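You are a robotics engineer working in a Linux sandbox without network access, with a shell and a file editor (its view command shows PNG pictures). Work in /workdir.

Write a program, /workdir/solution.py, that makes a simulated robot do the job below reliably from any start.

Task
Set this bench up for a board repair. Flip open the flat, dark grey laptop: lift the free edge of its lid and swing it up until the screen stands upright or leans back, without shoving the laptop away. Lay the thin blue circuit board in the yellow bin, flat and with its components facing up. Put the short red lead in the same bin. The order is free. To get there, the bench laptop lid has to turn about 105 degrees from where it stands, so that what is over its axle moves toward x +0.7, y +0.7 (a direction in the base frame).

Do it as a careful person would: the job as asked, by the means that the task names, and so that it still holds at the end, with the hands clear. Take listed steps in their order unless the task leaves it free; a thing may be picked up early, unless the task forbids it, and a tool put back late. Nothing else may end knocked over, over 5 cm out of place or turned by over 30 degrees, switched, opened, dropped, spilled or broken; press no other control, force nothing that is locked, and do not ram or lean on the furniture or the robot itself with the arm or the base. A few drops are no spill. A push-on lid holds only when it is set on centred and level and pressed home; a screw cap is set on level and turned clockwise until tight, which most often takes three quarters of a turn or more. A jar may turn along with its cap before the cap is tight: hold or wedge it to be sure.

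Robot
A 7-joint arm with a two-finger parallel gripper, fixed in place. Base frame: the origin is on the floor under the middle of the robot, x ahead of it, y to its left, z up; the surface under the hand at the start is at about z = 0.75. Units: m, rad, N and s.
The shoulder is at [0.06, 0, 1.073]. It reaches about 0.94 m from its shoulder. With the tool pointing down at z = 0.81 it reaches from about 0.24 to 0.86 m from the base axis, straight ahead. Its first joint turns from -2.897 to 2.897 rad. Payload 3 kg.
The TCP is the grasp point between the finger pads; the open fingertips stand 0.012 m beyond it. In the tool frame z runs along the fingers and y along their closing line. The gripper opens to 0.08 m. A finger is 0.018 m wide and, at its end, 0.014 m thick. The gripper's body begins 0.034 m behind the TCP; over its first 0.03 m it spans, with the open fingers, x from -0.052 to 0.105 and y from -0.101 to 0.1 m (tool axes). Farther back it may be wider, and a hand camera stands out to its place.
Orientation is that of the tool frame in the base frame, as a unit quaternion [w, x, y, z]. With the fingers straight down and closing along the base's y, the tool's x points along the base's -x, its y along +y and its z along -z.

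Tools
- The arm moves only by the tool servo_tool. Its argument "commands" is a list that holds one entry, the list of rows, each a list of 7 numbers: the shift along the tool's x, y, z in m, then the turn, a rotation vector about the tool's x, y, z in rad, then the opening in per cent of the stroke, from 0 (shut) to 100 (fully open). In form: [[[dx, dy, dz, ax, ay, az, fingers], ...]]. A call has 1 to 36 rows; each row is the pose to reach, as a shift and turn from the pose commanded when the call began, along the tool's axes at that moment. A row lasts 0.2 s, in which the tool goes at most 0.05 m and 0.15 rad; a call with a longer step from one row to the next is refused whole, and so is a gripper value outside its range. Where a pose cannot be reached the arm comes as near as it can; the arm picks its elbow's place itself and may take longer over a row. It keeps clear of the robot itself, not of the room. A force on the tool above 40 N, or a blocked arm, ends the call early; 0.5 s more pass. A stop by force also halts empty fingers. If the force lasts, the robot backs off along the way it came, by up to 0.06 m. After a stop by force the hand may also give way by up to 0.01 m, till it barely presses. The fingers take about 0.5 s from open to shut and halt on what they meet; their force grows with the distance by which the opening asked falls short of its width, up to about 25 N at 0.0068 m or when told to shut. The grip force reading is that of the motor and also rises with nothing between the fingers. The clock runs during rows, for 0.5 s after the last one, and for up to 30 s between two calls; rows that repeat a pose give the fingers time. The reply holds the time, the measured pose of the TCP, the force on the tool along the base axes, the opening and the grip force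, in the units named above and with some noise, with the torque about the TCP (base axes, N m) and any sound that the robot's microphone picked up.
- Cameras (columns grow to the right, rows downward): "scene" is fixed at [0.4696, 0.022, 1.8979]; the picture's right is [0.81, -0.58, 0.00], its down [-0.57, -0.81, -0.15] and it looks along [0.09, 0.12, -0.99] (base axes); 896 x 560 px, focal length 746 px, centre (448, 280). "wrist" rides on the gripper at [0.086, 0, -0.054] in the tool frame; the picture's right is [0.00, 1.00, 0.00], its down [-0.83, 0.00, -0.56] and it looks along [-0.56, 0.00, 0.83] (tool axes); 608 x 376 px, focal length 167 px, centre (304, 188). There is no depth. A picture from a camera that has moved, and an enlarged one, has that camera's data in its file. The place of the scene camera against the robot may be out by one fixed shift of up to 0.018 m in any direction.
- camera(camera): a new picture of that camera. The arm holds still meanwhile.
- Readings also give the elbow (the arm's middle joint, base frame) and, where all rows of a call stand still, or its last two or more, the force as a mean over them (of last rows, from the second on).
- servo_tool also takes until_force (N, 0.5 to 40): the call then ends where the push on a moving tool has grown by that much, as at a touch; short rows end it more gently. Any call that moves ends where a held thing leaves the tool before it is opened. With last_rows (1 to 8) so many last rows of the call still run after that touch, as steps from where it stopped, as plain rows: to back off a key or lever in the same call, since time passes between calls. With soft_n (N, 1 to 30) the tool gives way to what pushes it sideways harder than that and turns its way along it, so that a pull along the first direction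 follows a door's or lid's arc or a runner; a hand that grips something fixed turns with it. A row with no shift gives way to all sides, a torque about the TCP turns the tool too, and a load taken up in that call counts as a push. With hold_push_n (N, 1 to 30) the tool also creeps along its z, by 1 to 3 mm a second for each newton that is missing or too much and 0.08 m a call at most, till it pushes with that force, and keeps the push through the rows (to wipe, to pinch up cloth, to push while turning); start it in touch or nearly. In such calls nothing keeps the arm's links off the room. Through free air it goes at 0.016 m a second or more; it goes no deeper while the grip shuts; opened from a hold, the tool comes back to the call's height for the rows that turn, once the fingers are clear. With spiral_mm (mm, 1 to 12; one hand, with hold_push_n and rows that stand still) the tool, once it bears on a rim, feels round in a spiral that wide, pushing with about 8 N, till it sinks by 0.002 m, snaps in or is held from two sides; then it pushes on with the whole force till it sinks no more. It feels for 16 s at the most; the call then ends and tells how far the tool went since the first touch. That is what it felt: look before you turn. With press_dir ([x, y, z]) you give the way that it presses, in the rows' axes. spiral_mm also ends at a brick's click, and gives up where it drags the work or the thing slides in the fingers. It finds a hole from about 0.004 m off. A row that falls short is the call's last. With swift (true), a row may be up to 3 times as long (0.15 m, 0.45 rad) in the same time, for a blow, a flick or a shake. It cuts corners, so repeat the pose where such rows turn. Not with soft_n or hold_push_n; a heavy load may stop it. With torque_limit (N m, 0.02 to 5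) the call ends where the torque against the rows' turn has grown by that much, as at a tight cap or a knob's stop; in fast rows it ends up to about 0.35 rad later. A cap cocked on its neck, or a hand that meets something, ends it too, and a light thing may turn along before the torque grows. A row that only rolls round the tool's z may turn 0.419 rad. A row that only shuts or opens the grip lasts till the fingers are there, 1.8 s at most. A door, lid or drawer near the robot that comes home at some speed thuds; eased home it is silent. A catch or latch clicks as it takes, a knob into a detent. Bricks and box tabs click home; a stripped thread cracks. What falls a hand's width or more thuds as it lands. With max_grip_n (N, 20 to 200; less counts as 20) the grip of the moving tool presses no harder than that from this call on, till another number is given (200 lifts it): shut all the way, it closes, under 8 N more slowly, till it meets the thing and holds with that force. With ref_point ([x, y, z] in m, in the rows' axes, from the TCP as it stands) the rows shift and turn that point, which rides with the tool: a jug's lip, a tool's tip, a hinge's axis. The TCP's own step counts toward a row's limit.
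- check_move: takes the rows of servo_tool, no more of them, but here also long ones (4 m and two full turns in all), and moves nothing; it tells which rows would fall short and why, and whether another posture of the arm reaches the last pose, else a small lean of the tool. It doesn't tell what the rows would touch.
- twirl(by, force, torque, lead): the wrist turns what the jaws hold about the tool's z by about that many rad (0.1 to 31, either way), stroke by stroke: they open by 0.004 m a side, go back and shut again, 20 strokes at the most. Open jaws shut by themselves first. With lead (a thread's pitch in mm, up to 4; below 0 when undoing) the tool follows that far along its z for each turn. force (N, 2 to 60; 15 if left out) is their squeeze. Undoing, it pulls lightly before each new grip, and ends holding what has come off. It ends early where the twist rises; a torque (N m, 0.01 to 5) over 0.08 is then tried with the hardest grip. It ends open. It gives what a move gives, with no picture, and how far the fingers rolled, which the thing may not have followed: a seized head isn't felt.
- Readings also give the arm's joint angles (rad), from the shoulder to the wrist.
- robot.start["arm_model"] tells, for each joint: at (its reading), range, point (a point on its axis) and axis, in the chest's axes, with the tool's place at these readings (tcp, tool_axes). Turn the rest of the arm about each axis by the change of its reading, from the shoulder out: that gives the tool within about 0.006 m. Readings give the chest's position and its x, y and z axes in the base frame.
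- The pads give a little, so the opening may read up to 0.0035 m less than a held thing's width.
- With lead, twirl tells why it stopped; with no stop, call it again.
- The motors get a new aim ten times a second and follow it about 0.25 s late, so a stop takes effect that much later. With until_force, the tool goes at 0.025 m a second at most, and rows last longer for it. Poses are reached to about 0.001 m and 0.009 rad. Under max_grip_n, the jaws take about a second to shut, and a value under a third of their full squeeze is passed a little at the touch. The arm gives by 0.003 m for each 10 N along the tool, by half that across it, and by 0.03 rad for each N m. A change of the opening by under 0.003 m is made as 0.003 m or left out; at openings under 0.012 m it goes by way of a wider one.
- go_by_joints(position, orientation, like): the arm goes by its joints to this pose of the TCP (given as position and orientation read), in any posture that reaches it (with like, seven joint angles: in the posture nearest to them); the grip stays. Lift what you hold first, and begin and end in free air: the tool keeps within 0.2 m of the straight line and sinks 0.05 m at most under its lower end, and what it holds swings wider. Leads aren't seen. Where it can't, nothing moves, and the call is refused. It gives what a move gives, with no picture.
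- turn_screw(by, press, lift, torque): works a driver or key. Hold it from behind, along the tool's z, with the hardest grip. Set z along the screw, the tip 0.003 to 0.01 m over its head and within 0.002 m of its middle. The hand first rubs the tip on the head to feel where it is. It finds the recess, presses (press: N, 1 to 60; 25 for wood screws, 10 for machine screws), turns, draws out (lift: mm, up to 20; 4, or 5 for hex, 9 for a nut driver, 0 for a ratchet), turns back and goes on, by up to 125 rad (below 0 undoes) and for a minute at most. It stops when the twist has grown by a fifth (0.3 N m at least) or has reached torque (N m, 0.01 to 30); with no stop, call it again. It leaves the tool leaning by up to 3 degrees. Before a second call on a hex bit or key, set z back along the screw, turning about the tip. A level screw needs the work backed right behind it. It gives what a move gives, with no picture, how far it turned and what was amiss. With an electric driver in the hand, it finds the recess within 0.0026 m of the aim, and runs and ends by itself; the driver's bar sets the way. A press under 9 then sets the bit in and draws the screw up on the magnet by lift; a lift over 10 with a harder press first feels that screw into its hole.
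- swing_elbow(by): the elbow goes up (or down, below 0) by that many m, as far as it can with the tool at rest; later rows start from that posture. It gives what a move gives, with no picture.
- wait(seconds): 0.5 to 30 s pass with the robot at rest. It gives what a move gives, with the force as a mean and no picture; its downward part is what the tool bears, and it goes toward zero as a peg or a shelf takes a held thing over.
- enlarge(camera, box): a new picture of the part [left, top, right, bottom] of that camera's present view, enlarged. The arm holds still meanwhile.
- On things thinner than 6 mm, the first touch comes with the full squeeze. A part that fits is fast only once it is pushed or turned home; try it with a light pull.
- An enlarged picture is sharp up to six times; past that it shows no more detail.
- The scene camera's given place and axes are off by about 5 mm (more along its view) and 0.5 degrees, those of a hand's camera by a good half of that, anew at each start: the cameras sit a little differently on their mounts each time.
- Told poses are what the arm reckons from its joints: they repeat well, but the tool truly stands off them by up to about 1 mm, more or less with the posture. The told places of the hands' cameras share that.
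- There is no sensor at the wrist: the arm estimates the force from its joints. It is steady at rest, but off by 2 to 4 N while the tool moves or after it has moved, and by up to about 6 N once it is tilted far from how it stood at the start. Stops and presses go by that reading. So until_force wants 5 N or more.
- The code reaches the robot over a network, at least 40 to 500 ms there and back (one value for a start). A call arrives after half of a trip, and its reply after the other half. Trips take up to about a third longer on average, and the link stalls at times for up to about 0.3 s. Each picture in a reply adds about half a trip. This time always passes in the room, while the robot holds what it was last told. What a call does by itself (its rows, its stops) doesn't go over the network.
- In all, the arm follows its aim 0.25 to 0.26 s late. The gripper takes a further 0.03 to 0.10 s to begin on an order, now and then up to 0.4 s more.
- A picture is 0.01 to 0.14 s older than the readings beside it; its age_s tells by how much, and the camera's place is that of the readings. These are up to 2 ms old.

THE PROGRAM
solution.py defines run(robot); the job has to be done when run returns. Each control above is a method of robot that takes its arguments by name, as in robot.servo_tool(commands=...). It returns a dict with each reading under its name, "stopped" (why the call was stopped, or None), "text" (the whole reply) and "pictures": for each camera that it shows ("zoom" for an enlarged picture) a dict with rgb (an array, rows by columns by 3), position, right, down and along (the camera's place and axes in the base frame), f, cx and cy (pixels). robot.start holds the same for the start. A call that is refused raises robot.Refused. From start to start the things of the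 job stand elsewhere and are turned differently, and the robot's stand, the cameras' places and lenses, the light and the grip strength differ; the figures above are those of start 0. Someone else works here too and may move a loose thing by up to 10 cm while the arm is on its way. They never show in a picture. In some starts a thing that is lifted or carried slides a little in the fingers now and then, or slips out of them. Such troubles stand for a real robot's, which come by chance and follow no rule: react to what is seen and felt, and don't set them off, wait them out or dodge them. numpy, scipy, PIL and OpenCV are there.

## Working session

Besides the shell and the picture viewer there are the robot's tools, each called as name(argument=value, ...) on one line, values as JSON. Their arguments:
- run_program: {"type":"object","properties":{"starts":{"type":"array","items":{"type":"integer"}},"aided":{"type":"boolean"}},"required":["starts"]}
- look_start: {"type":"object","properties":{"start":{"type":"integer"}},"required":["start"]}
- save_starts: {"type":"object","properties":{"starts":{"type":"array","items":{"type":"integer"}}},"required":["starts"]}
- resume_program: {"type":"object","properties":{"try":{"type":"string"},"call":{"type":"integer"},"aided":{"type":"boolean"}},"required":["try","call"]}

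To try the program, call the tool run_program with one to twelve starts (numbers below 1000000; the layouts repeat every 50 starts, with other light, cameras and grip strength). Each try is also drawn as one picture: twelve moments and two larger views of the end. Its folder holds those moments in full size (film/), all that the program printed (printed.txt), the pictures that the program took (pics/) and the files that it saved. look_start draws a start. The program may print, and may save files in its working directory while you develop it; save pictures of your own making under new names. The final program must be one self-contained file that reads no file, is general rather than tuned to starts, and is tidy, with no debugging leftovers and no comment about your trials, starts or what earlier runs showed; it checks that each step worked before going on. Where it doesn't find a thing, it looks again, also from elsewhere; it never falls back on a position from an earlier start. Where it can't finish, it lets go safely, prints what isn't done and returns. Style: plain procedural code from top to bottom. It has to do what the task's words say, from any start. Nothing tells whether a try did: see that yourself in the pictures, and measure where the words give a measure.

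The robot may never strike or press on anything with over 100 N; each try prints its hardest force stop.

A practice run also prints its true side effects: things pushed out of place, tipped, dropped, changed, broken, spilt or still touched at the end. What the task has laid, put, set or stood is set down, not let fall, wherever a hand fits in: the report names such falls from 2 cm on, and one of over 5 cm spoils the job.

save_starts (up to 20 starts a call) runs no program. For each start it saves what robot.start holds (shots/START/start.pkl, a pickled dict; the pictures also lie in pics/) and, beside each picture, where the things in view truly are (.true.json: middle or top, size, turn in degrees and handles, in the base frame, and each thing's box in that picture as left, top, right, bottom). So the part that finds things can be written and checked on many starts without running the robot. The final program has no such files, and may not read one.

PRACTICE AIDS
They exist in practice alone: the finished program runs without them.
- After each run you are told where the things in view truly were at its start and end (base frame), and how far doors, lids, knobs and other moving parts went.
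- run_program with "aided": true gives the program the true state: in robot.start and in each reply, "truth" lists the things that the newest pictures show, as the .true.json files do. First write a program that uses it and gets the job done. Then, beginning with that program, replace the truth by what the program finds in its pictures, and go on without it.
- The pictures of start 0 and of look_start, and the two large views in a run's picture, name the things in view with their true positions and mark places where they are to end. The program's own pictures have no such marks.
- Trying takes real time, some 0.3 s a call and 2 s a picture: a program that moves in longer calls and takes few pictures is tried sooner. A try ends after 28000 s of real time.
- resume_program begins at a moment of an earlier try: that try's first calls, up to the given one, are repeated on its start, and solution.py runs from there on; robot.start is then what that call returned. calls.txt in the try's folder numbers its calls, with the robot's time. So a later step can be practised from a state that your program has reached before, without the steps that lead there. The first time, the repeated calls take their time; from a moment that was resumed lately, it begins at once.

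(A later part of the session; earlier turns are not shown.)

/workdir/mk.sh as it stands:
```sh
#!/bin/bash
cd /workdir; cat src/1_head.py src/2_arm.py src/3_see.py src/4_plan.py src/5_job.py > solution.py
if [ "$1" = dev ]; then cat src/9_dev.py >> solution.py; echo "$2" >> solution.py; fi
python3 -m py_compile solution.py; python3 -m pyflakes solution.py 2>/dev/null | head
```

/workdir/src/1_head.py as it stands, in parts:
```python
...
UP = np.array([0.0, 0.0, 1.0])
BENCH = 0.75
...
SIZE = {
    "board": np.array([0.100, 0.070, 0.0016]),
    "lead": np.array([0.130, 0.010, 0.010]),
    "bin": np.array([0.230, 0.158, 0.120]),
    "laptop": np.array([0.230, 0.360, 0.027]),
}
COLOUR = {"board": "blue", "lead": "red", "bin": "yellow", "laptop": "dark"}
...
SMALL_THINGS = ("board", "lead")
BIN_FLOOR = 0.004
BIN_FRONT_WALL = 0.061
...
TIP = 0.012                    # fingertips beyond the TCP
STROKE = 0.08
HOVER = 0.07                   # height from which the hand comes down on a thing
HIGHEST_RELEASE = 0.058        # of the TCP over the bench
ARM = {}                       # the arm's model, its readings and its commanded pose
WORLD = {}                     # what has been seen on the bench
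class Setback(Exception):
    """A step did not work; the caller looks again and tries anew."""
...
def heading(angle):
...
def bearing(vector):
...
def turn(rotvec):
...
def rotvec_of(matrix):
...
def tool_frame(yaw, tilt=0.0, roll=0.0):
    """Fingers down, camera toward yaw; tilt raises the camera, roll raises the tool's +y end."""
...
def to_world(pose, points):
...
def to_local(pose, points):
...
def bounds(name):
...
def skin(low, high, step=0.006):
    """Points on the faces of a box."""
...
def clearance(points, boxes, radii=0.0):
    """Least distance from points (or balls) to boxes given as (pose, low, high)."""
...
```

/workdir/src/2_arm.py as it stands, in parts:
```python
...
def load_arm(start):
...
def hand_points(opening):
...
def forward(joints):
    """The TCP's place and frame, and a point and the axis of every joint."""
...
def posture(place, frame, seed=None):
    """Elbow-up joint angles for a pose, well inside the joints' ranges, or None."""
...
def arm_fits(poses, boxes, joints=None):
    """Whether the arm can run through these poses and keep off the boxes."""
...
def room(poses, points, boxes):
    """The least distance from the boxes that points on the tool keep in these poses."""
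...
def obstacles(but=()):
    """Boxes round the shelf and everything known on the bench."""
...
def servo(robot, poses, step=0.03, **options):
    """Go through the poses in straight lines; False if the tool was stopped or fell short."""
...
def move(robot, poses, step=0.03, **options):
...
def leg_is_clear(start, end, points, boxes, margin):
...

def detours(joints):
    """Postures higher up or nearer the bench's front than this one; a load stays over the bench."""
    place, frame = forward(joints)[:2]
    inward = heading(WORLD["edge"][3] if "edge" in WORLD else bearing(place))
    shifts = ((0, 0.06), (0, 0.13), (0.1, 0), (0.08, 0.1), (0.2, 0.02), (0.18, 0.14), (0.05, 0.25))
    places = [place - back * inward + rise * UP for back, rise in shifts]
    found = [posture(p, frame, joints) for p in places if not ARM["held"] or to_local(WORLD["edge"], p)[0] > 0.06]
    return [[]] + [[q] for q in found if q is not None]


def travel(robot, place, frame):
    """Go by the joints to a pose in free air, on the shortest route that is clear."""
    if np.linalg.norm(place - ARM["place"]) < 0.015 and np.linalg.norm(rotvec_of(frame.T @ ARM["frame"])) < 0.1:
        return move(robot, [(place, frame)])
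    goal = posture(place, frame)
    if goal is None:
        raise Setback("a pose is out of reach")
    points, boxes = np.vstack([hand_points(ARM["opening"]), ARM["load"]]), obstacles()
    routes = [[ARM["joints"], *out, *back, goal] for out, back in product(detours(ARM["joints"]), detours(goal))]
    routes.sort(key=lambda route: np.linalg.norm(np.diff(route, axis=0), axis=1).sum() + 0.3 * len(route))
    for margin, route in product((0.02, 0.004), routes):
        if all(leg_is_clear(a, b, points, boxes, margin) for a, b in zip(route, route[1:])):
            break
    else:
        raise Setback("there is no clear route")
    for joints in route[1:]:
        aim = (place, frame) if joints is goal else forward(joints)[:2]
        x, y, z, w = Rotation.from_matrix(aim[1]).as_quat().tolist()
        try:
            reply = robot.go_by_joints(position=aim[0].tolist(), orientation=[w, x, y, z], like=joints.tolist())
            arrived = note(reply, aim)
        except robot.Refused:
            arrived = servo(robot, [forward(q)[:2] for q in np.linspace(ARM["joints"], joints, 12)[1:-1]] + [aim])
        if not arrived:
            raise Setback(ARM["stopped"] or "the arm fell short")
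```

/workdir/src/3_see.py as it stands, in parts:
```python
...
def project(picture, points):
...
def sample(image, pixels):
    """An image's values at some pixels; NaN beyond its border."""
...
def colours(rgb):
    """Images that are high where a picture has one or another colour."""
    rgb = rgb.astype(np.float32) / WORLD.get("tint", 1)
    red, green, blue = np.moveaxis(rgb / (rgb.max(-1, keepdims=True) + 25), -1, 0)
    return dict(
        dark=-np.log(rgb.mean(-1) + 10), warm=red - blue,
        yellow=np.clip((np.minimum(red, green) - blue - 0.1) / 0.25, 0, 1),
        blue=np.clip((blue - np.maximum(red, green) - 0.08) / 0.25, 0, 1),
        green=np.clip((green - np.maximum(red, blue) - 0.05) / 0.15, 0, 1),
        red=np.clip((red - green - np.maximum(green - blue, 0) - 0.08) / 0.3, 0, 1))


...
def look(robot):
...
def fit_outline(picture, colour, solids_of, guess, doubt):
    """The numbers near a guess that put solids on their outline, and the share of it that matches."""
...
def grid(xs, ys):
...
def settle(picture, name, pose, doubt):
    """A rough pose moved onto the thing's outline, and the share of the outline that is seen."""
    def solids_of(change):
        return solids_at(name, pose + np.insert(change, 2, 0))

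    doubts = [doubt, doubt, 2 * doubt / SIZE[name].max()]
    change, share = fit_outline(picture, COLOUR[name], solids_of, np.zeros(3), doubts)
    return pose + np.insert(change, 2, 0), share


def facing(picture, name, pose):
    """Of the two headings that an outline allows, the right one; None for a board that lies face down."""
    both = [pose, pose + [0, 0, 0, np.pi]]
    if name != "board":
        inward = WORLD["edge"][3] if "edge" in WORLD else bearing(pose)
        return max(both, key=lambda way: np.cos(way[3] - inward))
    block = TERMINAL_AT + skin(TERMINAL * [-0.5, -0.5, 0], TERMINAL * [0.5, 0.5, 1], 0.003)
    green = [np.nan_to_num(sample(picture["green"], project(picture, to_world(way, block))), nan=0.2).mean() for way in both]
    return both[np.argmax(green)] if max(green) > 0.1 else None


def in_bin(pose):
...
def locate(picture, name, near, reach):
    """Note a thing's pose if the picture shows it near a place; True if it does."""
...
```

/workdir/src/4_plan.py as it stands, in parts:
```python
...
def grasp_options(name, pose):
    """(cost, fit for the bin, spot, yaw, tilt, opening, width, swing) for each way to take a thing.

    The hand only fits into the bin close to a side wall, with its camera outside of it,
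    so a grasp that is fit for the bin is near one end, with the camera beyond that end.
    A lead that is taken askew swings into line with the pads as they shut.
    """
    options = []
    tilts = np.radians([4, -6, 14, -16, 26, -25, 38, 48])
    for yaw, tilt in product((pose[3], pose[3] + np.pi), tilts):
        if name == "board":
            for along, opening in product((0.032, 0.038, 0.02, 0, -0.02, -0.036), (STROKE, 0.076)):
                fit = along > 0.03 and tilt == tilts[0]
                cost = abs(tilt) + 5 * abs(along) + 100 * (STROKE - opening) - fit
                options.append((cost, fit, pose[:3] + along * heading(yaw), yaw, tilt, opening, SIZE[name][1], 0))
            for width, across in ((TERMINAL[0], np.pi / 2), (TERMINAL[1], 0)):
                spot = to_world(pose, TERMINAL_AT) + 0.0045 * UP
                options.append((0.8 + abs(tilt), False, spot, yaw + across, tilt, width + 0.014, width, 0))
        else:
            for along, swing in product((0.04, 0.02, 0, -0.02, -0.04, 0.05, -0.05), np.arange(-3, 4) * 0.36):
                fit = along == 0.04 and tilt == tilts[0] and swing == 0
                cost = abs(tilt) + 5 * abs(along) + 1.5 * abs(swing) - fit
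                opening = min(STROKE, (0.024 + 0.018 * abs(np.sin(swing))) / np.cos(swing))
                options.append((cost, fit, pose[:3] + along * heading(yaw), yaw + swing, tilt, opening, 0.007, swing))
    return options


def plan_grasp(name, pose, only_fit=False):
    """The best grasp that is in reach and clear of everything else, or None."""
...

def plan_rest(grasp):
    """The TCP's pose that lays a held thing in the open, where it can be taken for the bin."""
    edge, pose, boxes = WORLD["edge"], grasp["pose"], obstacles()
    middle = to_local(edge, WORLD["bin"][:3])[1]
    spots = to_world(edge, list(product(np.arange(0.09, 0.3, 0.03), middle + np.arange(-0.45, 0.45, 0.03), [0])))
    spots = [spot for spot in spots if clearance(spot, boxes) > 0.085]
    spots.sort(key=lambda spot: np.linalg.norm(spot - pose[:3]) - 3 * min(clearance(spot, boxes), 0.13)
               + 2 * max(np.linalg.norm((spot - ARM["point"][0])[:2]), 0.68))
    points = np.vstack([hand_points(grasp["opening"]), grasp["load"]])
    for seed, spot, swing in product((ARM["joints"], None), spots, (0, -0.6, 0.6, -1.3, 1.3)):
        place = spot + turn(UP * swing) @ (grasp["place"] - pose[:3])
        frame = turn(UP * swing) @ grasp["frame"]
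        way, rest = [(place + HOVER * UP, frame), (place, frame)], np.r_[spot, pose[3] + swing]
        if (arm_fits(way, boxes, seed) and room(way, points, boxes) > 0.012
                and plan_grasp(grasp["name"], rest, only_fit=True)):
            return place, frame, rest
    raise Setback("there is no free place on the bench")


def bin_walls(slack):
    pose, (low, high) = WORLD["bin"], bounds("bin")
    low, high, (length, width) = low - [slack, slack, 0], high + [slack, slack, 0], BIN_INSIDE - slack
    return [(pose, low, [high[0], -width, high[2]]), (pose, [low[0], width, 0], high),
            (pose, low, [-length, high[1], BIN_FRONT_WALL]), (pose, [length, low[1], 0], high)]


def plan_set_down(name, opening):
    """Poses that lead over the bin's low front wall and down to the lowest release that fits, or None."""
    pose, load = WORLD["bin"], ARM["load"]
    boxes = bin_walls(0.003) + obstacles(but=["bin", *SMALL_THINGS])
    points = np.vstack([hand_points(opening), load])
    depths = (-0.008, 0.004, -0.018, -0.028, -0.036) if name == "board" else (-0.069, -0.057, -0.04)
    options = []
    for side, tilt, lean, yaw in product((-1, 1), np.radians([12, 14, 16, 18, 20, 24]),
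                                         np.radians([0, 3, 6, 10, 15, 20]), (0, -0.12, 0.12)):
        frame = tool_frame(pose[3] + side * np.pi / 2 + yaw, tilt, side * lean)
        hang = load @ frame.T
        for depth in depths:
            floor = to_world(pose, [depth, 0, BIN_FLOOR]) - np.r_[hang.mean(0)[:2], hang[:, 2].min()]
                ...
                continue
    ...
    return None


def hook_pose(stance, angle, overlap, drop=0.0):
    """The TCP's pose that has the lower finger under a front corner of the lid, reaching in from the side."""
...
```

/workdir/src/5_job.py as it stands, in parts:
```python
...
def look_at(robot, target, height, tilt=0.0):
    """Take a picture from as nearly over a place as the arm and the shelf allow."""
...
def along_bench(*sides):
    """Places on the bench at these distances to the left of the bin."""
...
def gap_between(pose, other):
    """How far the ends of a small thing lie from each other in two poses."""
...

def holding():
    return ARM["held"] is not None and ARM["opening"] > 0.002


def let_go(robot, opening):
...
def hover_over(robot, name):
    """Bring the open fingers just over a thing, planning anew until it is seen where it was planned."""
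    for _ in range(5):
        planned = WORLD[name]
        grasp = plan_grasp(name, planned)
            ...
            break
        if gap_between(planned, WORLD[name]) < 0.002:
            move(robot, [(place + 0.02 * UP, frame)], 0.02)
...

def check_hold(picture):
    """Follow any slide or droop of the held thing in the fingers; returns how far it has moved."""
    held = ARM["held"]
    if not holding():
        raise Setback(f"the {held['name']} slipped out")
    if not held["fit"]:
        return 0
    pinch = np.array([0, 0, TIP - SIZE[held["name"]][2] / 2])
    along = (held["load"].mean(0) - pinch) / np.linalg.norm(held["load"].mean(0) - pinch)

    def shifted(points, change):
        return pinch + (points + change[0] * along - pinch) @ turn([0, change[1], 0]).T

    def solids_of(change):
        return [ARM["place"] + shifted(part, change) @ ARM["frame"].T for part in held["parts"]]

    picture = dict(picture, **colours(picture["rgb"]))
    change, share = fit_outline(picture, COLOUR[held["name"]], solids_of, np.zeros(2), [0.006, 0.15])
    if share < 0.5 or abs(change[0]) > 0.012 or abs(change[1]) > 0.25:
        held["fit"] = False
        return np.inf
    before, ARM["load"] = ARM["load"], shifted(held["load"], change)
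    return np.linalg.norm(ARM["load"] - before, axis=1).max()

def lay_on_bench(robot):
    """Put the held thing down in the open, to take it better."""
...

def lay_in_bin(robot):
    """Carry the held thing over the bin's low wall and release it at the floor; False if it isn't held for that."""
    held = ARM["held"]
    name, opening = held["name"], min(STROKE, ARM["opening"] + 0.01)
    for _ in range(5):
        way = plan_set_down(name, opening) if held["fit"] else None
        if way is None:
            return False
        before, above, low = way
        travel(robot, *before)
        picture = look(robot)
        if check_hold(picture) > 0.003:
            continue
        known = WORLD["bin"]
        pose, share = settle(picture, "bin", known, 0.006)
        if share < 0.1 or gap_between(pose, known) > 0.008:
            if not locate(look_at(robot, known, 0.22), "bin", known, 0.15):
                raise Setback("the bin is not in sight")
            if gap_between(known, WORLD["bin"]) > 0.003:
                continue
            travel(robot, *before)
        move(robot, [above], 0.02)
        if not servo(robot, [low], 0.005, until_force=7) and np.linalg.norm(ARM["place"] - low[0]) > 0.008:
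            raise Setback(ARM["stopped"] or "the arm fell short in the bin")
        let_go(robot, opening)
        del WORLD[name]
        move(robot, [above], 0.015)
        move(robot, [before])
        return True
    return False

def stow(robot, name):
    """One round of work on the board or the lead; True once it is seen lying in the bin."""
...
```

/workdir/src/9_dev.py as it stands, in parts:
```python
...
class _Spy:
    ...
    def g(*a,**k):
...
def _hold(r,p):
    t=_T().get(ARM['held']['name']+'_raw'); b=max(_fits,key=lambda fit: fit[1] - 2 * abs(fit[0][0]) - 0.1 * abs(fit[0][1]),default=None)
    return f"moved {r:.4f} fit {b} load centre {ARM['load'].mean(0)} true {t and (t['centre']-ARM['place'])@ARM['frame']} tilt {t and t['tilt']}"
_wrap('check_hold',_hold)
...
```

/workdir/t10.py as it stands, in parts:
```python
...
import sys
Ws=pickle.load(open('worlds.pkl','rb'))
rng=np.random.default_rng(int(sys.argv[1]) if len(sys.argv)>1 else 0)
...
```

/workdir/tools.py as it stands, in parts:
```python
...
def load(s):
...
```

```bash
cd /workdir && python3 - <<'EOF'
a=open('src/2_arm.py').read()
old=a[a.index('def detours'):a.index('    for joints in route[1:]:')]
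new='''def detours(joints, other):
    """Postures higher up or nearer the bench's front than this one, or with the hand turned as in another."""
    place, frame = forward(joints)[:2]
    inward = heading(WORLD["edge"][3] if "edge" in WORLD else bearing(place))
    shifts = ((0, 0.03), (0, 0.07), (0, 0.13), (0.04, 0), (0.1, 0), (0.08, 0.1), (0.2, 0.02), (0.18, 0.14), (0.05, 0.25))
    places = [place - back * inward + rise * UP for back, rise in shifts
              if not (back and ARM["held"] and to_local(WORLD["edge"], place)[0] - back < 0.06)]
    found = [posture(p, frame, joints) for p in places] + [posture(places[0], forward(other)[1], other)]
    return [[]] + [[q] for q in found if q is not None]


def plan_route(goal):
    """The shortest clear row of postures to a goal; a load is kept low and over the bench."""
    start, boxes = ARM["joints"], obstacles()
    points, options = np.vstack([hand_points(ARM["opening"]), ARM["load"]]), []
    for out, back in product(detours(start, goal), detours(goal, start)):
        route = [start, *out, *back, goal]
        cost = np.linalg.norm(np.diff(route, axis=0), axis=1).sum() + 0.3 * len(route)
        if ARM["held"]:
            cost += 30 * max(forward(joints)[0][2] for joints in route)
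        options += [(cost + extra, margin, route) for margin, extra in ((0.02, 0), (0.01, 1.5), (0.004, 10))]
    for _, margin, route in sorted(options, key=lambda option: option[0]):
        if all(leg_is_clear(a, b, points, boxes, margin) for a, b in zip(route, route[1:])):
            return route[1:]
    raise Setback("there is no clear route")


def travel(robot, place, frame):
    """Go by the joints to a pose in free air."""
    if np.linalg.norm(place - ARM["place"]) < 0.015 and np.linalg.norm(rotvec_of(frame.T @ ARM["frame"])) < 0.1:
        return move(robot, [(place, frame)])
    goal = posture(place, frame)
    if goal is None:
        raise Setback("a pose is out of reach")
'''
a=a.replace(old,new).replace('    for joints in route[1:]:\n','    for joints in plan_route(goal):\n')
open('src/2_arm.py','w').write(a)

a=open('src/4_plan.py').read()
old=a[a.index('def plan_set_down'):a.index('def hook_pose')]
new='''def plan_set_down(opening):
    """Poses that lead over the bin's low front wall and down to the lowest release that fits, or None."""
    pose, held = WORLD["bin"], ARM["held"]
    boxes = bin_walls(0.003) + obstacles(but=["bin", *SMALL_THINGS])
    points = np.vstack([hand_points(opening), held["load"]])
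    depths = (-0.008, 0.004, -0.018, -0.028, -0.036) if held["name"] == "board" else (-0.069, -0.057, -0.04)
    options = []
    for side, tilt, lean, yaw in product((-1, 1), np.radians([12, 14, 16, 18, 20, 24]),
                                         np.radians([0, 3, 6, 10, 15, 20]), (0, -0.12, 0.12)):
        frame = tool_frame(pose[3] + side * np.pi / 2 + yaw, tilt, side * lean)
        hang = held["load"] @ frame.T
        for depth in depths:
            floor = to_world(pose, [depth, 0, BIN_FLOOR]) - np.r_[hang.mean(0)[:2], hang[:, 2].min()]
            joints = posture(floor + 0.01 * UP, frame)
            if joints is None or not arm_fits([(floor + 0.01 * UP, frame)], boxes, joints):
                continue
            cost = 0.1 * abs(depth - depths[0]) + 0.02 * (lean + abs(yaw)) + 0.0007 * abs(joints[6] - ARM["joints"][6])
            for across, rise in product((0, 0.005, 0.01), np.arange(0.002, 0.03, 0.003)):
                place = floor + side * across * heading(pose[3] + np.pi / 2) + rise * UP
                fall = rise + hang[:, 2].mean() - hang[:, 2].min()
                if 0.03 < place[2] - BENCH < HIGHEST_RELEASE:
                    options.append((cost + fall, place, frame))
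    for _, place, frame in sorted(options, key=lambda option: option[0]):
        above = np.r_[place[:2], BENCH + BIN_FRONT_WALL + 0.016 - (ARM["load"] @ frame[2]).min()]
        before = above - (to_local(pose, place)[0] + 0.19) * heading(pose[3]) + 0.01 * UP
        way = [(p, frame) for p in (*np.linspace(place, above, 4), (above + before) / 2, before)]
        if room(way[:1], points, boxes[:4]) > 0.003 and room(way, points, boxes) > 0.003 and arm_fits(way, boxes):
            return (before, frame), (above, frame), (place, frame)
    return None


'''
a=a.replace(old,new)
open('src/4_plan.py','w').write(a)

a=open('src/3_see.py').read()
a=a.replace('''        blue=np.clip((blue - np.maximum(red, green) - 0.08) / 0.25, 0, 1),
''','''        blue=np.clip((blue - np.maximum(red, green) - 0.08) / 0.25, 0, 1),
        cool=np.clip((blue - np.minimum(red, green) + 0.4) / 0.4, 0, 1),
''')
a=a.replace('''    change, share = fit_outline(picture, COLOUR[name], solids_of, np.zeros(3), doubts)
''','''    colour = "cool" if name == "board" and in_bin(pose) else COLOUR[name]      # the bin's light dulls the blue
    change, share = fit_outline(picture, colour, solids_of, np.zeros(3), doubts)
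''')
a=a.replace('''    green = [np.nan_to_num(sample(picture["green"], project(picture, to_world(way, block))), nan=0.2).mean() for way in both]
''','''    views = [sample(picture["green"], project(picture, to_world(way, block))) for way in both]
    green = np.nan_to_num(views, nan=0.2 if name in WORLD else 0).mean(1)      # a finger may hide the block
''')
open('src/3_see.py','w').write(a)

a=open('src/5_job.py').read()
a=a.replace('''    for _ in range(5):
        planned = WORLD[name]''','''    for tolerance in (0.002, 0.002, 0.003, 0.004, 0.004):
        planned = WORLD[name]''')
a=a.replace('if gap_between(planned, WORLD[name]) < 0.002:','if gap_between(planned, WORLD[name]) < tolerance:')
old=a[a.index('def check_hold'):a.index('def lay_on_bench')]
new='''def check_hold(picture):
    """See how the held thing droops in the fingers, and whether it has slid too far to go into the bin."""
    held = ARM["held"]
    if not holding():
        raise Setback(f"the {held['name']} slipped out")
    pinch = np.array([0, 0, TIP - SIZE[held["name"]][2] / 2])

    def shifted(points, slide, droop):
        return pinch + (points - pinch - [slide, 0, 0]) @ turn([0, droop, 0]).T

    def solids_of(change):
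        return [ARM["place"] + shifted(part, *change) @ ARM["frame"].T for part in held["parts"]]

    if held["fit"]:
        picture = dict(picture, **colours(picture["rgb"]))
        (slide, droop), share = fit_outline(picture, COLOUR[held["name"]], solids_of, np.zeros(2), [0.006, 0.15])
        held["fit"] = share > 0.5 and abs(slide) < 0.006 and abs(droop) < 0.3
        if held["fit"]:
            ARM["load"] = np.vstack([held["load"], shifted(held["load"], 0, droop)])


'''
a=a.replace(old,new)
old=a[a.index('def lay_in_bin'):a.index('def stow')]
new='''def lay_in_bin(robot):
    """Carry the held thing over the bin's low wall and release it at the floor; False if it isn't held for that."""
    held, opening = ARM["held"], min(STROKE, ARM["opening"] + 0.01)
    way = held["fit"] and plan_set_down(opening)
    if way:
        travel(robot, *way[0])
        picture = look(robot)
        check_hold(picture)
        pose, share = settle(picture, "bin", WORLD["bin"], 0.006)
        if share > 0.2 and gap_between(pose, WORLD["bin"]) < 0.01:
            WORLD["bin"] = pose
        elif not locate(look_at(robot, along_bench(0)[0], 0.22), "bin", WORLD["bin"], 0.15):
            raise Setback("the bin is not in sight")
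        way = held["fit"] and plan_set_down(opening)
    if not way:
        return False
    before, above, low = way
    travel(robot, *before)
    move(robot, [above], 0.02)
    if not servo(robot, [low], 0.005, until_force=7) and np.linalg.norm(ARM["place"] - low[0]) > 0.008:
        raise Setback(ARM["stopped"] or "the arm fell short in the bin")
    let_go(robot, opening)
    del WORLD[held["name"]]
    move(robot, [above], 0.015)
    move(robot, [before])
    return True


'''
a=a.replace(old,new)
a=a.replace('''def holding():
    return ARM["held"] is not None and ARM["opening"] > 0.002
''','''def holding():
    return ARM["held"] is not None and ARM["opening"] > ARM["held"]["width"] - 0.0045
''')
open('src/5_job.py','w').write(a)
a=open('src/9_dev.py').read()
a=a.replace('''f"moved {r:.4f} fit {b}''','''f"ok {ARM['held']['fit']} fit {b}''').replace("ARM['load'].mean(0)","ARM['held']['load'].mean(0)")
open('src/9_dev.py','w').write(a)
EOF
cat > t11.py <<'EOF'
from vt import *
Ws=pickle.load(open('worlds.pkl','rb'))
def put(p,f,op):
    ARM.update(place=p,frame=f,joints=posture(p,f),opening=op)
def route(p,f):
    t=time.time()
    try: r=plan_route(posture(p,f))
    except Setback: return 'NOROUTE'
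    return 'z %s dq7 %.1f %.1fs'%([round(float(forward(q)[0][2]-BENCH),2) for q in r],r[-1][6]-ARM['joints'][6],time.time()-t)
for s,W in Ws.items():
    d,T=load(s); load_arm(d); WORLD.clear(); WORLD.update(W,missed=[]); out=[]
    for n in SMALL_THINGS:
        ARM.update(held=None); g=plan_grasp(n,WORLD[n]); o=n
        if not g['fit']:
            ARM.update(held=g,load=g['load']); put(g['place']+HOVER*UP,g['frame'],g['width'])
            p,f,rest=plan_rest(g); o+=' rest '+route(p+HOVER*UP,f); WORLD[n]=rest; ARM['held']=None; put(p,f,0); g=plan_grasp(n,rest)
        ARM.update(held=g,load=g['load']); put(g['place']+HOVER*UP,g['frame'],g['width']); t=time.time(); way=plan_set_down(min(STROKE,g['width']+0.009)); o+=' set %.1fs '%(time.time()-t)+route(*way[0])
        p,f=way[2]; c=p+f@g['load'].mean(0); WORLD[n]=np.r_[c[:2],BENCH+BIN_FLOOR,bearing(f[:,0])]; out.append(o+' h %.3f'%(c[2]-BENCH))
    print(s,' | '.join(out))
EOF
python3 t11.py
```

```text
0 board set 1.5s z [0.11] dq7 -1.0 0.0s h 0.018 | lead rest z [0.08] dq7 0.0 0.1s set 0.9s z [0.11, 0.12] dq7 1.3 0.1s h 0.022
1 board set 1.5s z [0.08, 0.11] dq7 -1.2 0.1s h 0.018 | lead rest z [0.08] dq7 0.3 0.0s set 0.9s z [0.12] dq7 -0.1 0.0s h 0.022
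2 board set 1.3s z [0.11] dq7 -1.2 0.0s h 0.018 | lead rest z [0.08] dq7 0.8 0.1s set 0.8s z [0.11, 0.12] dq7 0.8 0.0s h 0.022
3 board set 1.4s z [0.11] dq7 -0.3 0.0s h 0.018 | lead rest z [0.08] dq7 -0.8 0.1s set 0.9s z [0.08, 0.12] dq7 -1.2 0.1s h 0.022
4 board set 1.3s z [0.12, 0.12] dq7 -2.2 0.1s h 0.019 | lead rest z [0.08, 0.08] dq7 0.1 0.0s set 0.9s z [0.11, 0.12] dq7 0.7 0.0s h 0.022
5 board set 1.5s z [0.11] dq7 -0.5 0.0s h 0.018 | lead set 0.9s z [0.12] dq7 1.0 0.0s h 0.022
6 board set 1.4s z [0.11, 0.11] dq7 -1.4 0.0s h 0.018 | lead rest z [0.08, 0.08] dq7 0.1 0.1s set 0.8s z [0.12] dq7 0.5 0.0s h 0.022
7 board set 1.5s z [0.11] dq7 -0.6 0.0s h 0.018 | lead set 0.9s z [0.12] dq7 0.6 0.0s h 0.022Traceback (most recent call last):
  File "/workdir/t11.py", line 14, in <module>
    if not g['fit']:
           ~^^^^^^^
TypeError: 'NoneType' object is not subscriptable
```

```bash
cd /workdir && cat > t12.py <<'EOF'
from vt import *
import sys
Ws=pickle.load(open('worlds.pkl','rb')); rng=np.random.default_rng(1); name=sys.argv[1]; bad=0; tot=0; tmax=0
for s,W in Ws.items():
    d,T=load(s); load_arm(d)
    for k in range(10):
        WORLD.clear(); WORLD.update(W,missed=[])
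        while True:
            pose=W[name]+(k>0)*np.r_[rng.uniform(0.03,0.1)*heading(rng.uniform(0,7)),rng.uniform(0,7)]
            pts=to_world(pose,skin(*bounds(name)))
            if k==0 or clearance(pts,obstacles(but=[name]))>0.008 and to_local(W['edge'],pts)[:,0].min()>-0.005: break
        WORLD[name]=pose; t=time.time(); g=plan_grasp(name,pose); tot+=1; tmax=max(tmax,time.time()-t)
        if g is None:
            bad+=1; r=pose[:3]-ARM['point'][0]
            print(s,k,'edge',to_local(W['edge'],pose[:3])[:2].round(3),'reach %.3f rel %.0f'%(np.linalg.norm(r[:2]),np.degrees(pose[3]-bearing(r))%360),{n:round(float(clearance(pts,[(W[n],*bounds(n))])),3) for n in SIZE if n!=name})
print(name,bad,tot,tmax)
EOF
python3 t12.py board & python3 t12.py lead > /tmp/lead.txt; wait; cat /tmp/lead.txt
```

```text
6 8 edge [ 0.163 -0.005] reach 0.600 rel 300 {'lead': 0.158, 'bin': 0.011, 'laptop': 0.064}
6 9 edge [ 0.169 -0.031] reach 0.619 rel 311 {'lead': 0.135, 'bin': 0.015, 'laptop': 0.085}
8 0 edge [ 0.186 -0.26 ] reach 0.849 rel 302 {'lead': 0.102, 'bin': 0.122, 'laptop': 0.31}
8 1 edge [ 0.282 -0.257] reach 0.908 rel 224 {'lead': 0.177, 'bin': 0.124, 'laptop': 0.328}
8 2 edge [ 0.212 -0.333] reach 0.922 rel 175 {'lead': 0.124, 'bin': 0.178, 'laptop': 0.381}
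8 4 edge [ 0.223 -0.257] reach 0.869 rel 243 {'lead': 0.115, 'bin': 0.12, 'laptop': 0.321}
8 8 edge [ 0.214 -0.24 ] reach 0.850 rel 275 {'lead': 0.107, 'bin': 0.085, 'laptop': 0.288}
19 3 edge [0.15  0.019] reach 0.558 rel 278 {'lead': 0.284, 'bin': 0.019, 'laptop': 0.038}
19 4 edge [ 0.15  -0.004] reach 0.566 rel 283 {'lead': 0.262, 'bin': 0.023, 'laptop': 0.062}
board 9 200 0.7050838470458984
0 3 edge [ 0.299 -0.422] reach 0.896 rel 79 {'board': 0.427, 'bin': 0.304, 'laptop': 0.498}
0 7 edge [ 0.353 -0.375] reach 0.900 rel 248 {'board': 0.412, 'bin': 0.271, 'laptop': 0.469}
0 8 edge [ 0.372 -0.389] reach 0.924 rel 109 {'board': 0.406, 'bin': 0.254, 'laptop': 0.451}
2 1 edge [ 0.344 -0.352] reach 0.908 rel 108 {'board': 0.293, 'bin': 0.206, 'laptop': 0.401}
2 2 edge [ 0.329 -0.359] reach 0.901 rel 260 {'board': 0.288, 'bin': 0.231, 'laptop': 0.426}
2 7 edge [ 0.352 -0.331] reach 0.900 rel 116 {'board': 0.281, 'bin': 0.182, 'laptop': 0.378}
2 8 edge [ 0.42 -0.3 ] reach 0.934 rel 220 {'board': 0.288, 'bin': 0.213, 'laptop': 0.41}
3 1 edge [ 0.441 -0.164] reach 0.881 rel 233 {'board': 0.278, 'bin': 0.067, 'laptop': 0.293}
3 2 edge [ 0.425 -0.313] reach 0.940 rel 328 {'board': 0.305, 'bin': 0.175, 'laptop': 0.371}
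3 5 edge [ 0.481 -0.174] reach 0.922 rel 55 {'board': 0.321, 'bin': 0.086, 'laptop': 0.32}
3 6 edge [ 0.432 -0.281] reach 0.929 rel 127 {'board': 0.323, 'bin': 0.143, 'laptop': 0.342}
3 8 edge [ 0.522 -0.208] reach 0.972 rel 297 {'board': 0.399, 'bin': 0.084, 'laptop': 0.318}
3 9 edge [ 0.416 -0.176] reach 0.863 rel 96 {'board': 0.296, 'bin': 0.042, 'laptop': 0.249}
4 6 edge [ 0.253 -0.259] reach 0.886 rel 91 {'board': 0.23, 'bin': 0.117, 'laptop': 0.314}
4 7 edge [ 0.233 -0.296] reach 0.893 rel 101 {'board': 0.236, 'bin': 0.145, 'laptop': 0.347}
4 8 edge [ 0.317 -0.177] reach 0.893 rel 311 {'board': 0.182, 'bin': 0.029, 'laptop': 0.223}
6 1 edge [ 0.342 -0.148] reach 0.828 rel 163 {'board': 0.173, 'bin': 0.012, 'laptop': 0.205}
6 5 edge [ 0.387 -0.264] reach 0.931 rel 123 {'board': 0.306, 'bin': 0.125, 'laptop': 0.323}
9 6 edge [ 0.177 -0.006] reach 0.497 rel 130 {'board': 0.072, 'bin': 0.014, 'laptop': 0.055}
11 1 edge [ 0.297 -0.206] reach 0.918 rel 107 {'board': 0.27, 'bin': 0.064, 'laptop': 0.258}
11 2 edge [ 0.325 -0.215] reach 0.944 rel 306 {'board': 0.277, 'bin': 0.068, 'laptop': 0.262}
11 5 edge [ 0.318 -0.251] reach 0.965 rel 5 {'board': 0.262, 'bin': 0.114, 'laptop': 0.314}
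11 7 edge [ 0.278 -0.178] reach 0.886 rel 125 {'board': 0.221, 'bin': 0.026, 'laptop': 0.223}
11 8 edge [ 0.237 -0.124] reach 0.818 rel 354 {'board': 0.121, 'bin': 0.012, 'laptop': 0.18}
15 0 edge [ 0.304 -0.167] reach 0.837 rel 9 {'board': 0.169, 'bin': 0.038, 'laptop': 0.24}
15 3 edge [ 0.36  -0.166] reach 0.880 rel 217 {'board': 0.223, 'bin': 0.074, 'laptop': 0.27}
15 4 edge [ 0.362 -0.231] reach 0.922 rel 42 {'board': 0.261, 'bin': 0.142, 'laptop': 0.338}
15 5 edge [ 0.336 -0.121] reach 0.834 rel 49 {'board': 0.19, 'bin': 0.028, 'laptop': 0.229}
15 6 edge [ 0.313 -0.227] reach 0.882 rel 106 {'board': 0.264, 'bin': 0.086, 'laptop': 0.279}
15 9 edge [ 0.315 -0.207] reach 0.871 rel 322 {'board': 0.219, 'bin': 0.058, 'laptop': 0.252}
16 7 edge [ 0.344 -0.145] reach 0.875 rel 244 {'board': 0.194, 'bin': 0.035, 'laptop': 0.242}
16 8 edge [ 0.282 -0.113] reach 0.805 rel 36 {'board': 0.109, 'bin': 0.018, 'laptop': 0.216}
16 9 edge [ 0.349 -0.203] reach 0.911 rel 295 {'board': 0.248, 'bin': 0.061, 'laptop': 0.257}
lead 33 200 1.0284831523895264
```

```bash
cd /workdir && python3 - <<'EOF'
a=open('src/4_plan.py').read()
a=a.replace('tilts = np.radians([4, -6, 14, -16, 26, -25, 38, 48])','tilts = np.radians([4, -6, 13, -15, 22, -23, 30, -30, 37, 44])')
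a=a.replace('''            for along, swing in product((0.04, 0.02, 0, -0.02, -0.04, 0.05, -0.05), np.arange(-3, 4) * 0.36):
                fit =''','''            for along, swing in product((0.04, 0.02, 0, -0.02, -0.04, 0.05, -0.05), np.arange(-5, 6) * 0.21):
                fit =''')
old=a[a.index('def plan_rest'):a.index('def bin_walls')]
new='''def open_spots(name, pose):
    """Free places on the bench for a thing, the handiest first."""
    edge, boxes = WORLD["edge"], obstacles(but=[name])
    middle = to_local(edge, WORLD["bin"][:3])[1]
    spots = to_world(edge, list(product(np.arange(0.09, 0.3, 0.03), middle + np.arange(-0.45, 0.45, 0.03), [0])))
    return sorted((spot for spot in spots if clearance(spot, boxes) > 0.085),
                  key=lambda spot: np.linalg.norm(spot - pose[:3]) - 3 * min(clearance(spot, boxes), 0.13)
                  + 2 * max(np.linalg.norm((spot - ARM["point"][0])[:2]), 0.68))


def plan_rest(grasp):
    """The TCP's pose that lays a held thing in the open, where it can be taken for the bin."""
    name, pose, boxes = grasp["name"], grasp["pose"], obstacles()
    points = np.vstack([hand_points(grasp["opening"]), grasp["load"]])
    for seed, spot, swing in product((ARM["joints"], None), open_spots(name, pose), (0, -0.6, 0.6, -1.3, 1.3)):
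        place = spot + turn(UP * swing) @ (grasp["place"] - pose[:3])
        frame = turn(UP * swing) @ grasp["frame"]
        way, rest = [(place + HOVER * UP, frame), (place, frame)], np.r_[spot, pose[3] + swing]
        if arm_fits(way, boxes, seed) and room(way, points, boxes) > 0.012 and plan_grasp(name, rest, only_fit=True):
            return place, frame, rest
    raise Setback("there is no free place on the bench")


def plan_drag(name, pose):
    """A pose with the shut fingertips on a thing, and a shift that draws it toward the open bench."""
    boxes, points, body = obstacles(but=[name]), hand_points(0), to_world(pose, skin(*bounds(name)))
    aim, inset = bearing(open_spots(name, pose)[0] - pose[:3]), np.maximum(SIZE[name] / 2 - 0.013, 0)
    spots = to_world(pose, np.unique(grid(np.linspace(-1, 1, 5), [-1, 0, 1]).reshape(-1, 3) * inset, axis=0))
    frames = [tool_frame(yaw, tilt) for tilt, yaw in product(np.radians([15, -15, 30, -28, 44]), np.arange(24) * np.pi / 12)]
    for swing in (0, -0.5, 0.5, -1, 1):
        shift = 0.06 * heading(aim + swing)
        if (to_local(WORLD["edge"], pose[:3] + shift)[0] < 0.05
                or clearance(np.vstack([body + shift / 2, body + shift]), boxes) < 0.005):
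            continue
        for spot, frame in product(sorted(spots, key=lambda spot: np.linalg.norm(spot - pose[:3] - shift / 2)), frames):
            place = spot - frame @ [-0.008 * np.sign(frame[2, 0]), 0, TIP] + SIZE[name][2] * 0.8 * UP
            way = [(p, frame) for p in (place + HOVER * UP, place, place + shift, place + shift + HOVER * UP)]
            if arm_fits(way, boxes) and room(way, points, boxes) > 0.005:
                return place, frame, shift
    raise Setback(f"the hand doesn't get at the {name}")


'''
a=a.replace(old,new)
open('src/4_plan.py','w').write(a)
EOF
cat > t12.py <<'EOF'
from vt import *
import sys
Ws=pickle.load(open('worlds.pkl','rb')); rng=np.random.default_rng(1); name=sys.argv[1]; bad=0; tot=0; tmax=0
for s,W in Ws.items():
    d,T=load(s); load_arm(d)
    for k in range(10):
        WORLD.clear(); WORLD.update(W,missed=[])
        while True:
            pose=W[name]+(k>0)*np.r_[rng.uniform(0.03,0.1)*heading(rng.uniform(0,7)),rng.uniform(0,7)]
            pts=to_world(pose,skin(*bounds(name)))
            if k==0 or clearance(pts,obstacles(but=[name]))>0.008 and to_local(W['edge'],pts)[:,0].min()>-0.005: break
        WORLD[name]=pose; t=time.time(); g=plan_grasp(name,pose); tot+=1; tmax=max(tmax,time.time()-t)
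        if g is None:
            bad+=1; r=pose[:3]-ARM['point'][0]; t=time.time()
            try: plan_drag(name,pose); o='drag'
            except Setback: o='NONE'
            print(s,k,o,'%.1fs'%(time.time()-t),'edge',to_local(W['edge'],pose[:3])[:2].round(3),'reach %.3f near %.3f rel %.0f'%(np.linalg.norm(r[:2]),np.linalg.norm((pts-ARM['point'][0])[:,:2],axis=1).min(),np.degrees(pose[3]-bearing(r))%360),'bin %.3f'%clearance(pts,[(W['bin'],*bounds('bin'))]))
print(name,bad,tot,tmax)
EOF
python3 t12.py board & python3 t12.py lead > /tmp/lead.txt; wait; cat /tmp/lead.txt
```

```text
6 8 drag 0.1s edge [ 0.163 -0.005] reach 0.600 near 0.546 rel 300 bin 0.011
6 9 drag 0.2s edge [ 0.169 -0.031] reach 0.619 near 0.560 rel 311 bin 0.015
8 1 drag 2.8s edge [ 0.282 -0.257] reach 0.908 near 0.848 rel 224 bin 0.124
8 2 drag 0.1s edge [ 0.212 -0.333] reach 0.922 near 0.869 rel 175 bin 0.178
8 4 drag 0.1s edge [ 0.223 -0.257] reach 0.869 near 0.816 rel 243 bin 0.120
8 8 drag 0.1s edge [ 0.214 -0.24 ] reach 0.850 near 0.813 rel 275 bin 0.085
board 6 200 1.0829010009765625
0 3 NONE 1.9s edge [ 0.299 -0.422] reach 0.896 near 0.881 rel 79 bin 0.304
0 7 drag 0.1s edge [ 0.353 -0.375] reach 0.900 near 0.873 rel 248 bin 0.271
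0 8 NONE 1.1s edge [ 0.372 -0.389] reach 0.924 near 0.900 rel 109 bin 0.254
2 1 NONE 1.7s edge [ 0.344 -0.352] reach 0.908 near 0.885 rel 108 bin 0.206
2 2 NONE 1.8s edge [ 0.329 -0.359] reach 0.901 near 0.888 rel 260 bin 0.231
2 8 NONE 0.8s edge [ 0.42 -0.3 ] reach 0.934 near 0.882 rel 220 bin 0.213
3 2 NONE 0.7s edge [ 0.425 -0.313] reach 0.940 near 0.883 rel 328 bin 0.175
3 5 NONE 0.4s edge [ 0.481 -0.174] reach 0.922 near 0.881 rel 55 bin 0.086
3 6 NONE 0.6s edge [ 0.432 -0.281] reach 0.929 near 0.887 rel 127 bin 0.143
3 8 NONE 0.3s edge [ 0.522 -0.208] reach 0.972 near 0.940 rel 297 bin 0.084
3 9 drag 0.1s edge [ 0.416 -0.176] reach 0.863 near 0.853 rel 96 bin 0.042
4 6 drag 0.1s edge [ 0.253 -0.259] reach 0.886 near 0.881 rel 91 bin 0.117
4 7 drag 0.2s edge [ 0.233 -0.296] reach 0.893 near 0.878 rel 101 bin 0.145
4 8 NONE 0.9s edge [ 0.317 -0.177] reach 0.893 near 0.848 rel 311 bin 0.029
6 1 NONE 1.2s edge [ 0.342 -0.148] reach 0.828 near 0.764 rel 163 bin 0.012
6 5 NONE 1.2s edge [ 0.387 -0.264] reach 0.931 near 0.893 rel 123 bin 0.125
11 1 NONE 1.5s edge [ 0.297 -0.206] reach 0.918 near 0.896 rel 107 bin 0.064
11 2 NONE 1.5s edge [ 0.325 -0.215] reach 0.944 near 0.903 rel 306 bin 0.068
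11 5 NONE 1.8s edge [ 0.318 -0.251] reach 0.965 near 0.900 rel 5 bin 0.114
11 7 NONE 1.1s edge [ 0.278 -0.178] reach 0.886 near 0.845 rel 125 bin 0.026
11 8 drag 0.2s edge [ 0.237 -0.124] reach 0.818 near 0.752 rel 354 bin 0.012
15 0 drag 0.3s edge [ 0.304 -0.167] reach 0.837 near 0.772 rel 9 bin 0.038
15 3 NONE 1.1s edge [ 0.36  -0.166] reach 0.880 near 0.826 rel 217 bin 0.074
15 4 NONE 1.3s edge [ 0.362 -0.231] reach 0.922 near 0.871 rel 42 bin 0.142
15 5 NONE 1.1s edge [ 0.336 -0.121] reach 0.834 near 0.789 rel 49 bin 0.028
15 6 NONE 1.7s edge [ 0.313 -0.227] reach 0.882 near 0.862 rel 106 bin 0.086
15 9 NONE 1.5s edge [ 0.315 -0.207] reach 0.871 near 0.817 rel 322 bin 0.058
16 7 NONE 0.9s edge [ 0.344 -0.145] reach 0.875 near 0.844 rel 244 bin 0.035
16 8 drag 0.3s edge [ 0.282 -0.113] reach 0.805 near 0.751 rel 36 bin 0.018
16 9 NONE 1.3s edge [ 0.349 -0.203] reach 0.911 near 0.881 rel 295 bin 0.061
lead 30 200 1.8093218803405762
```

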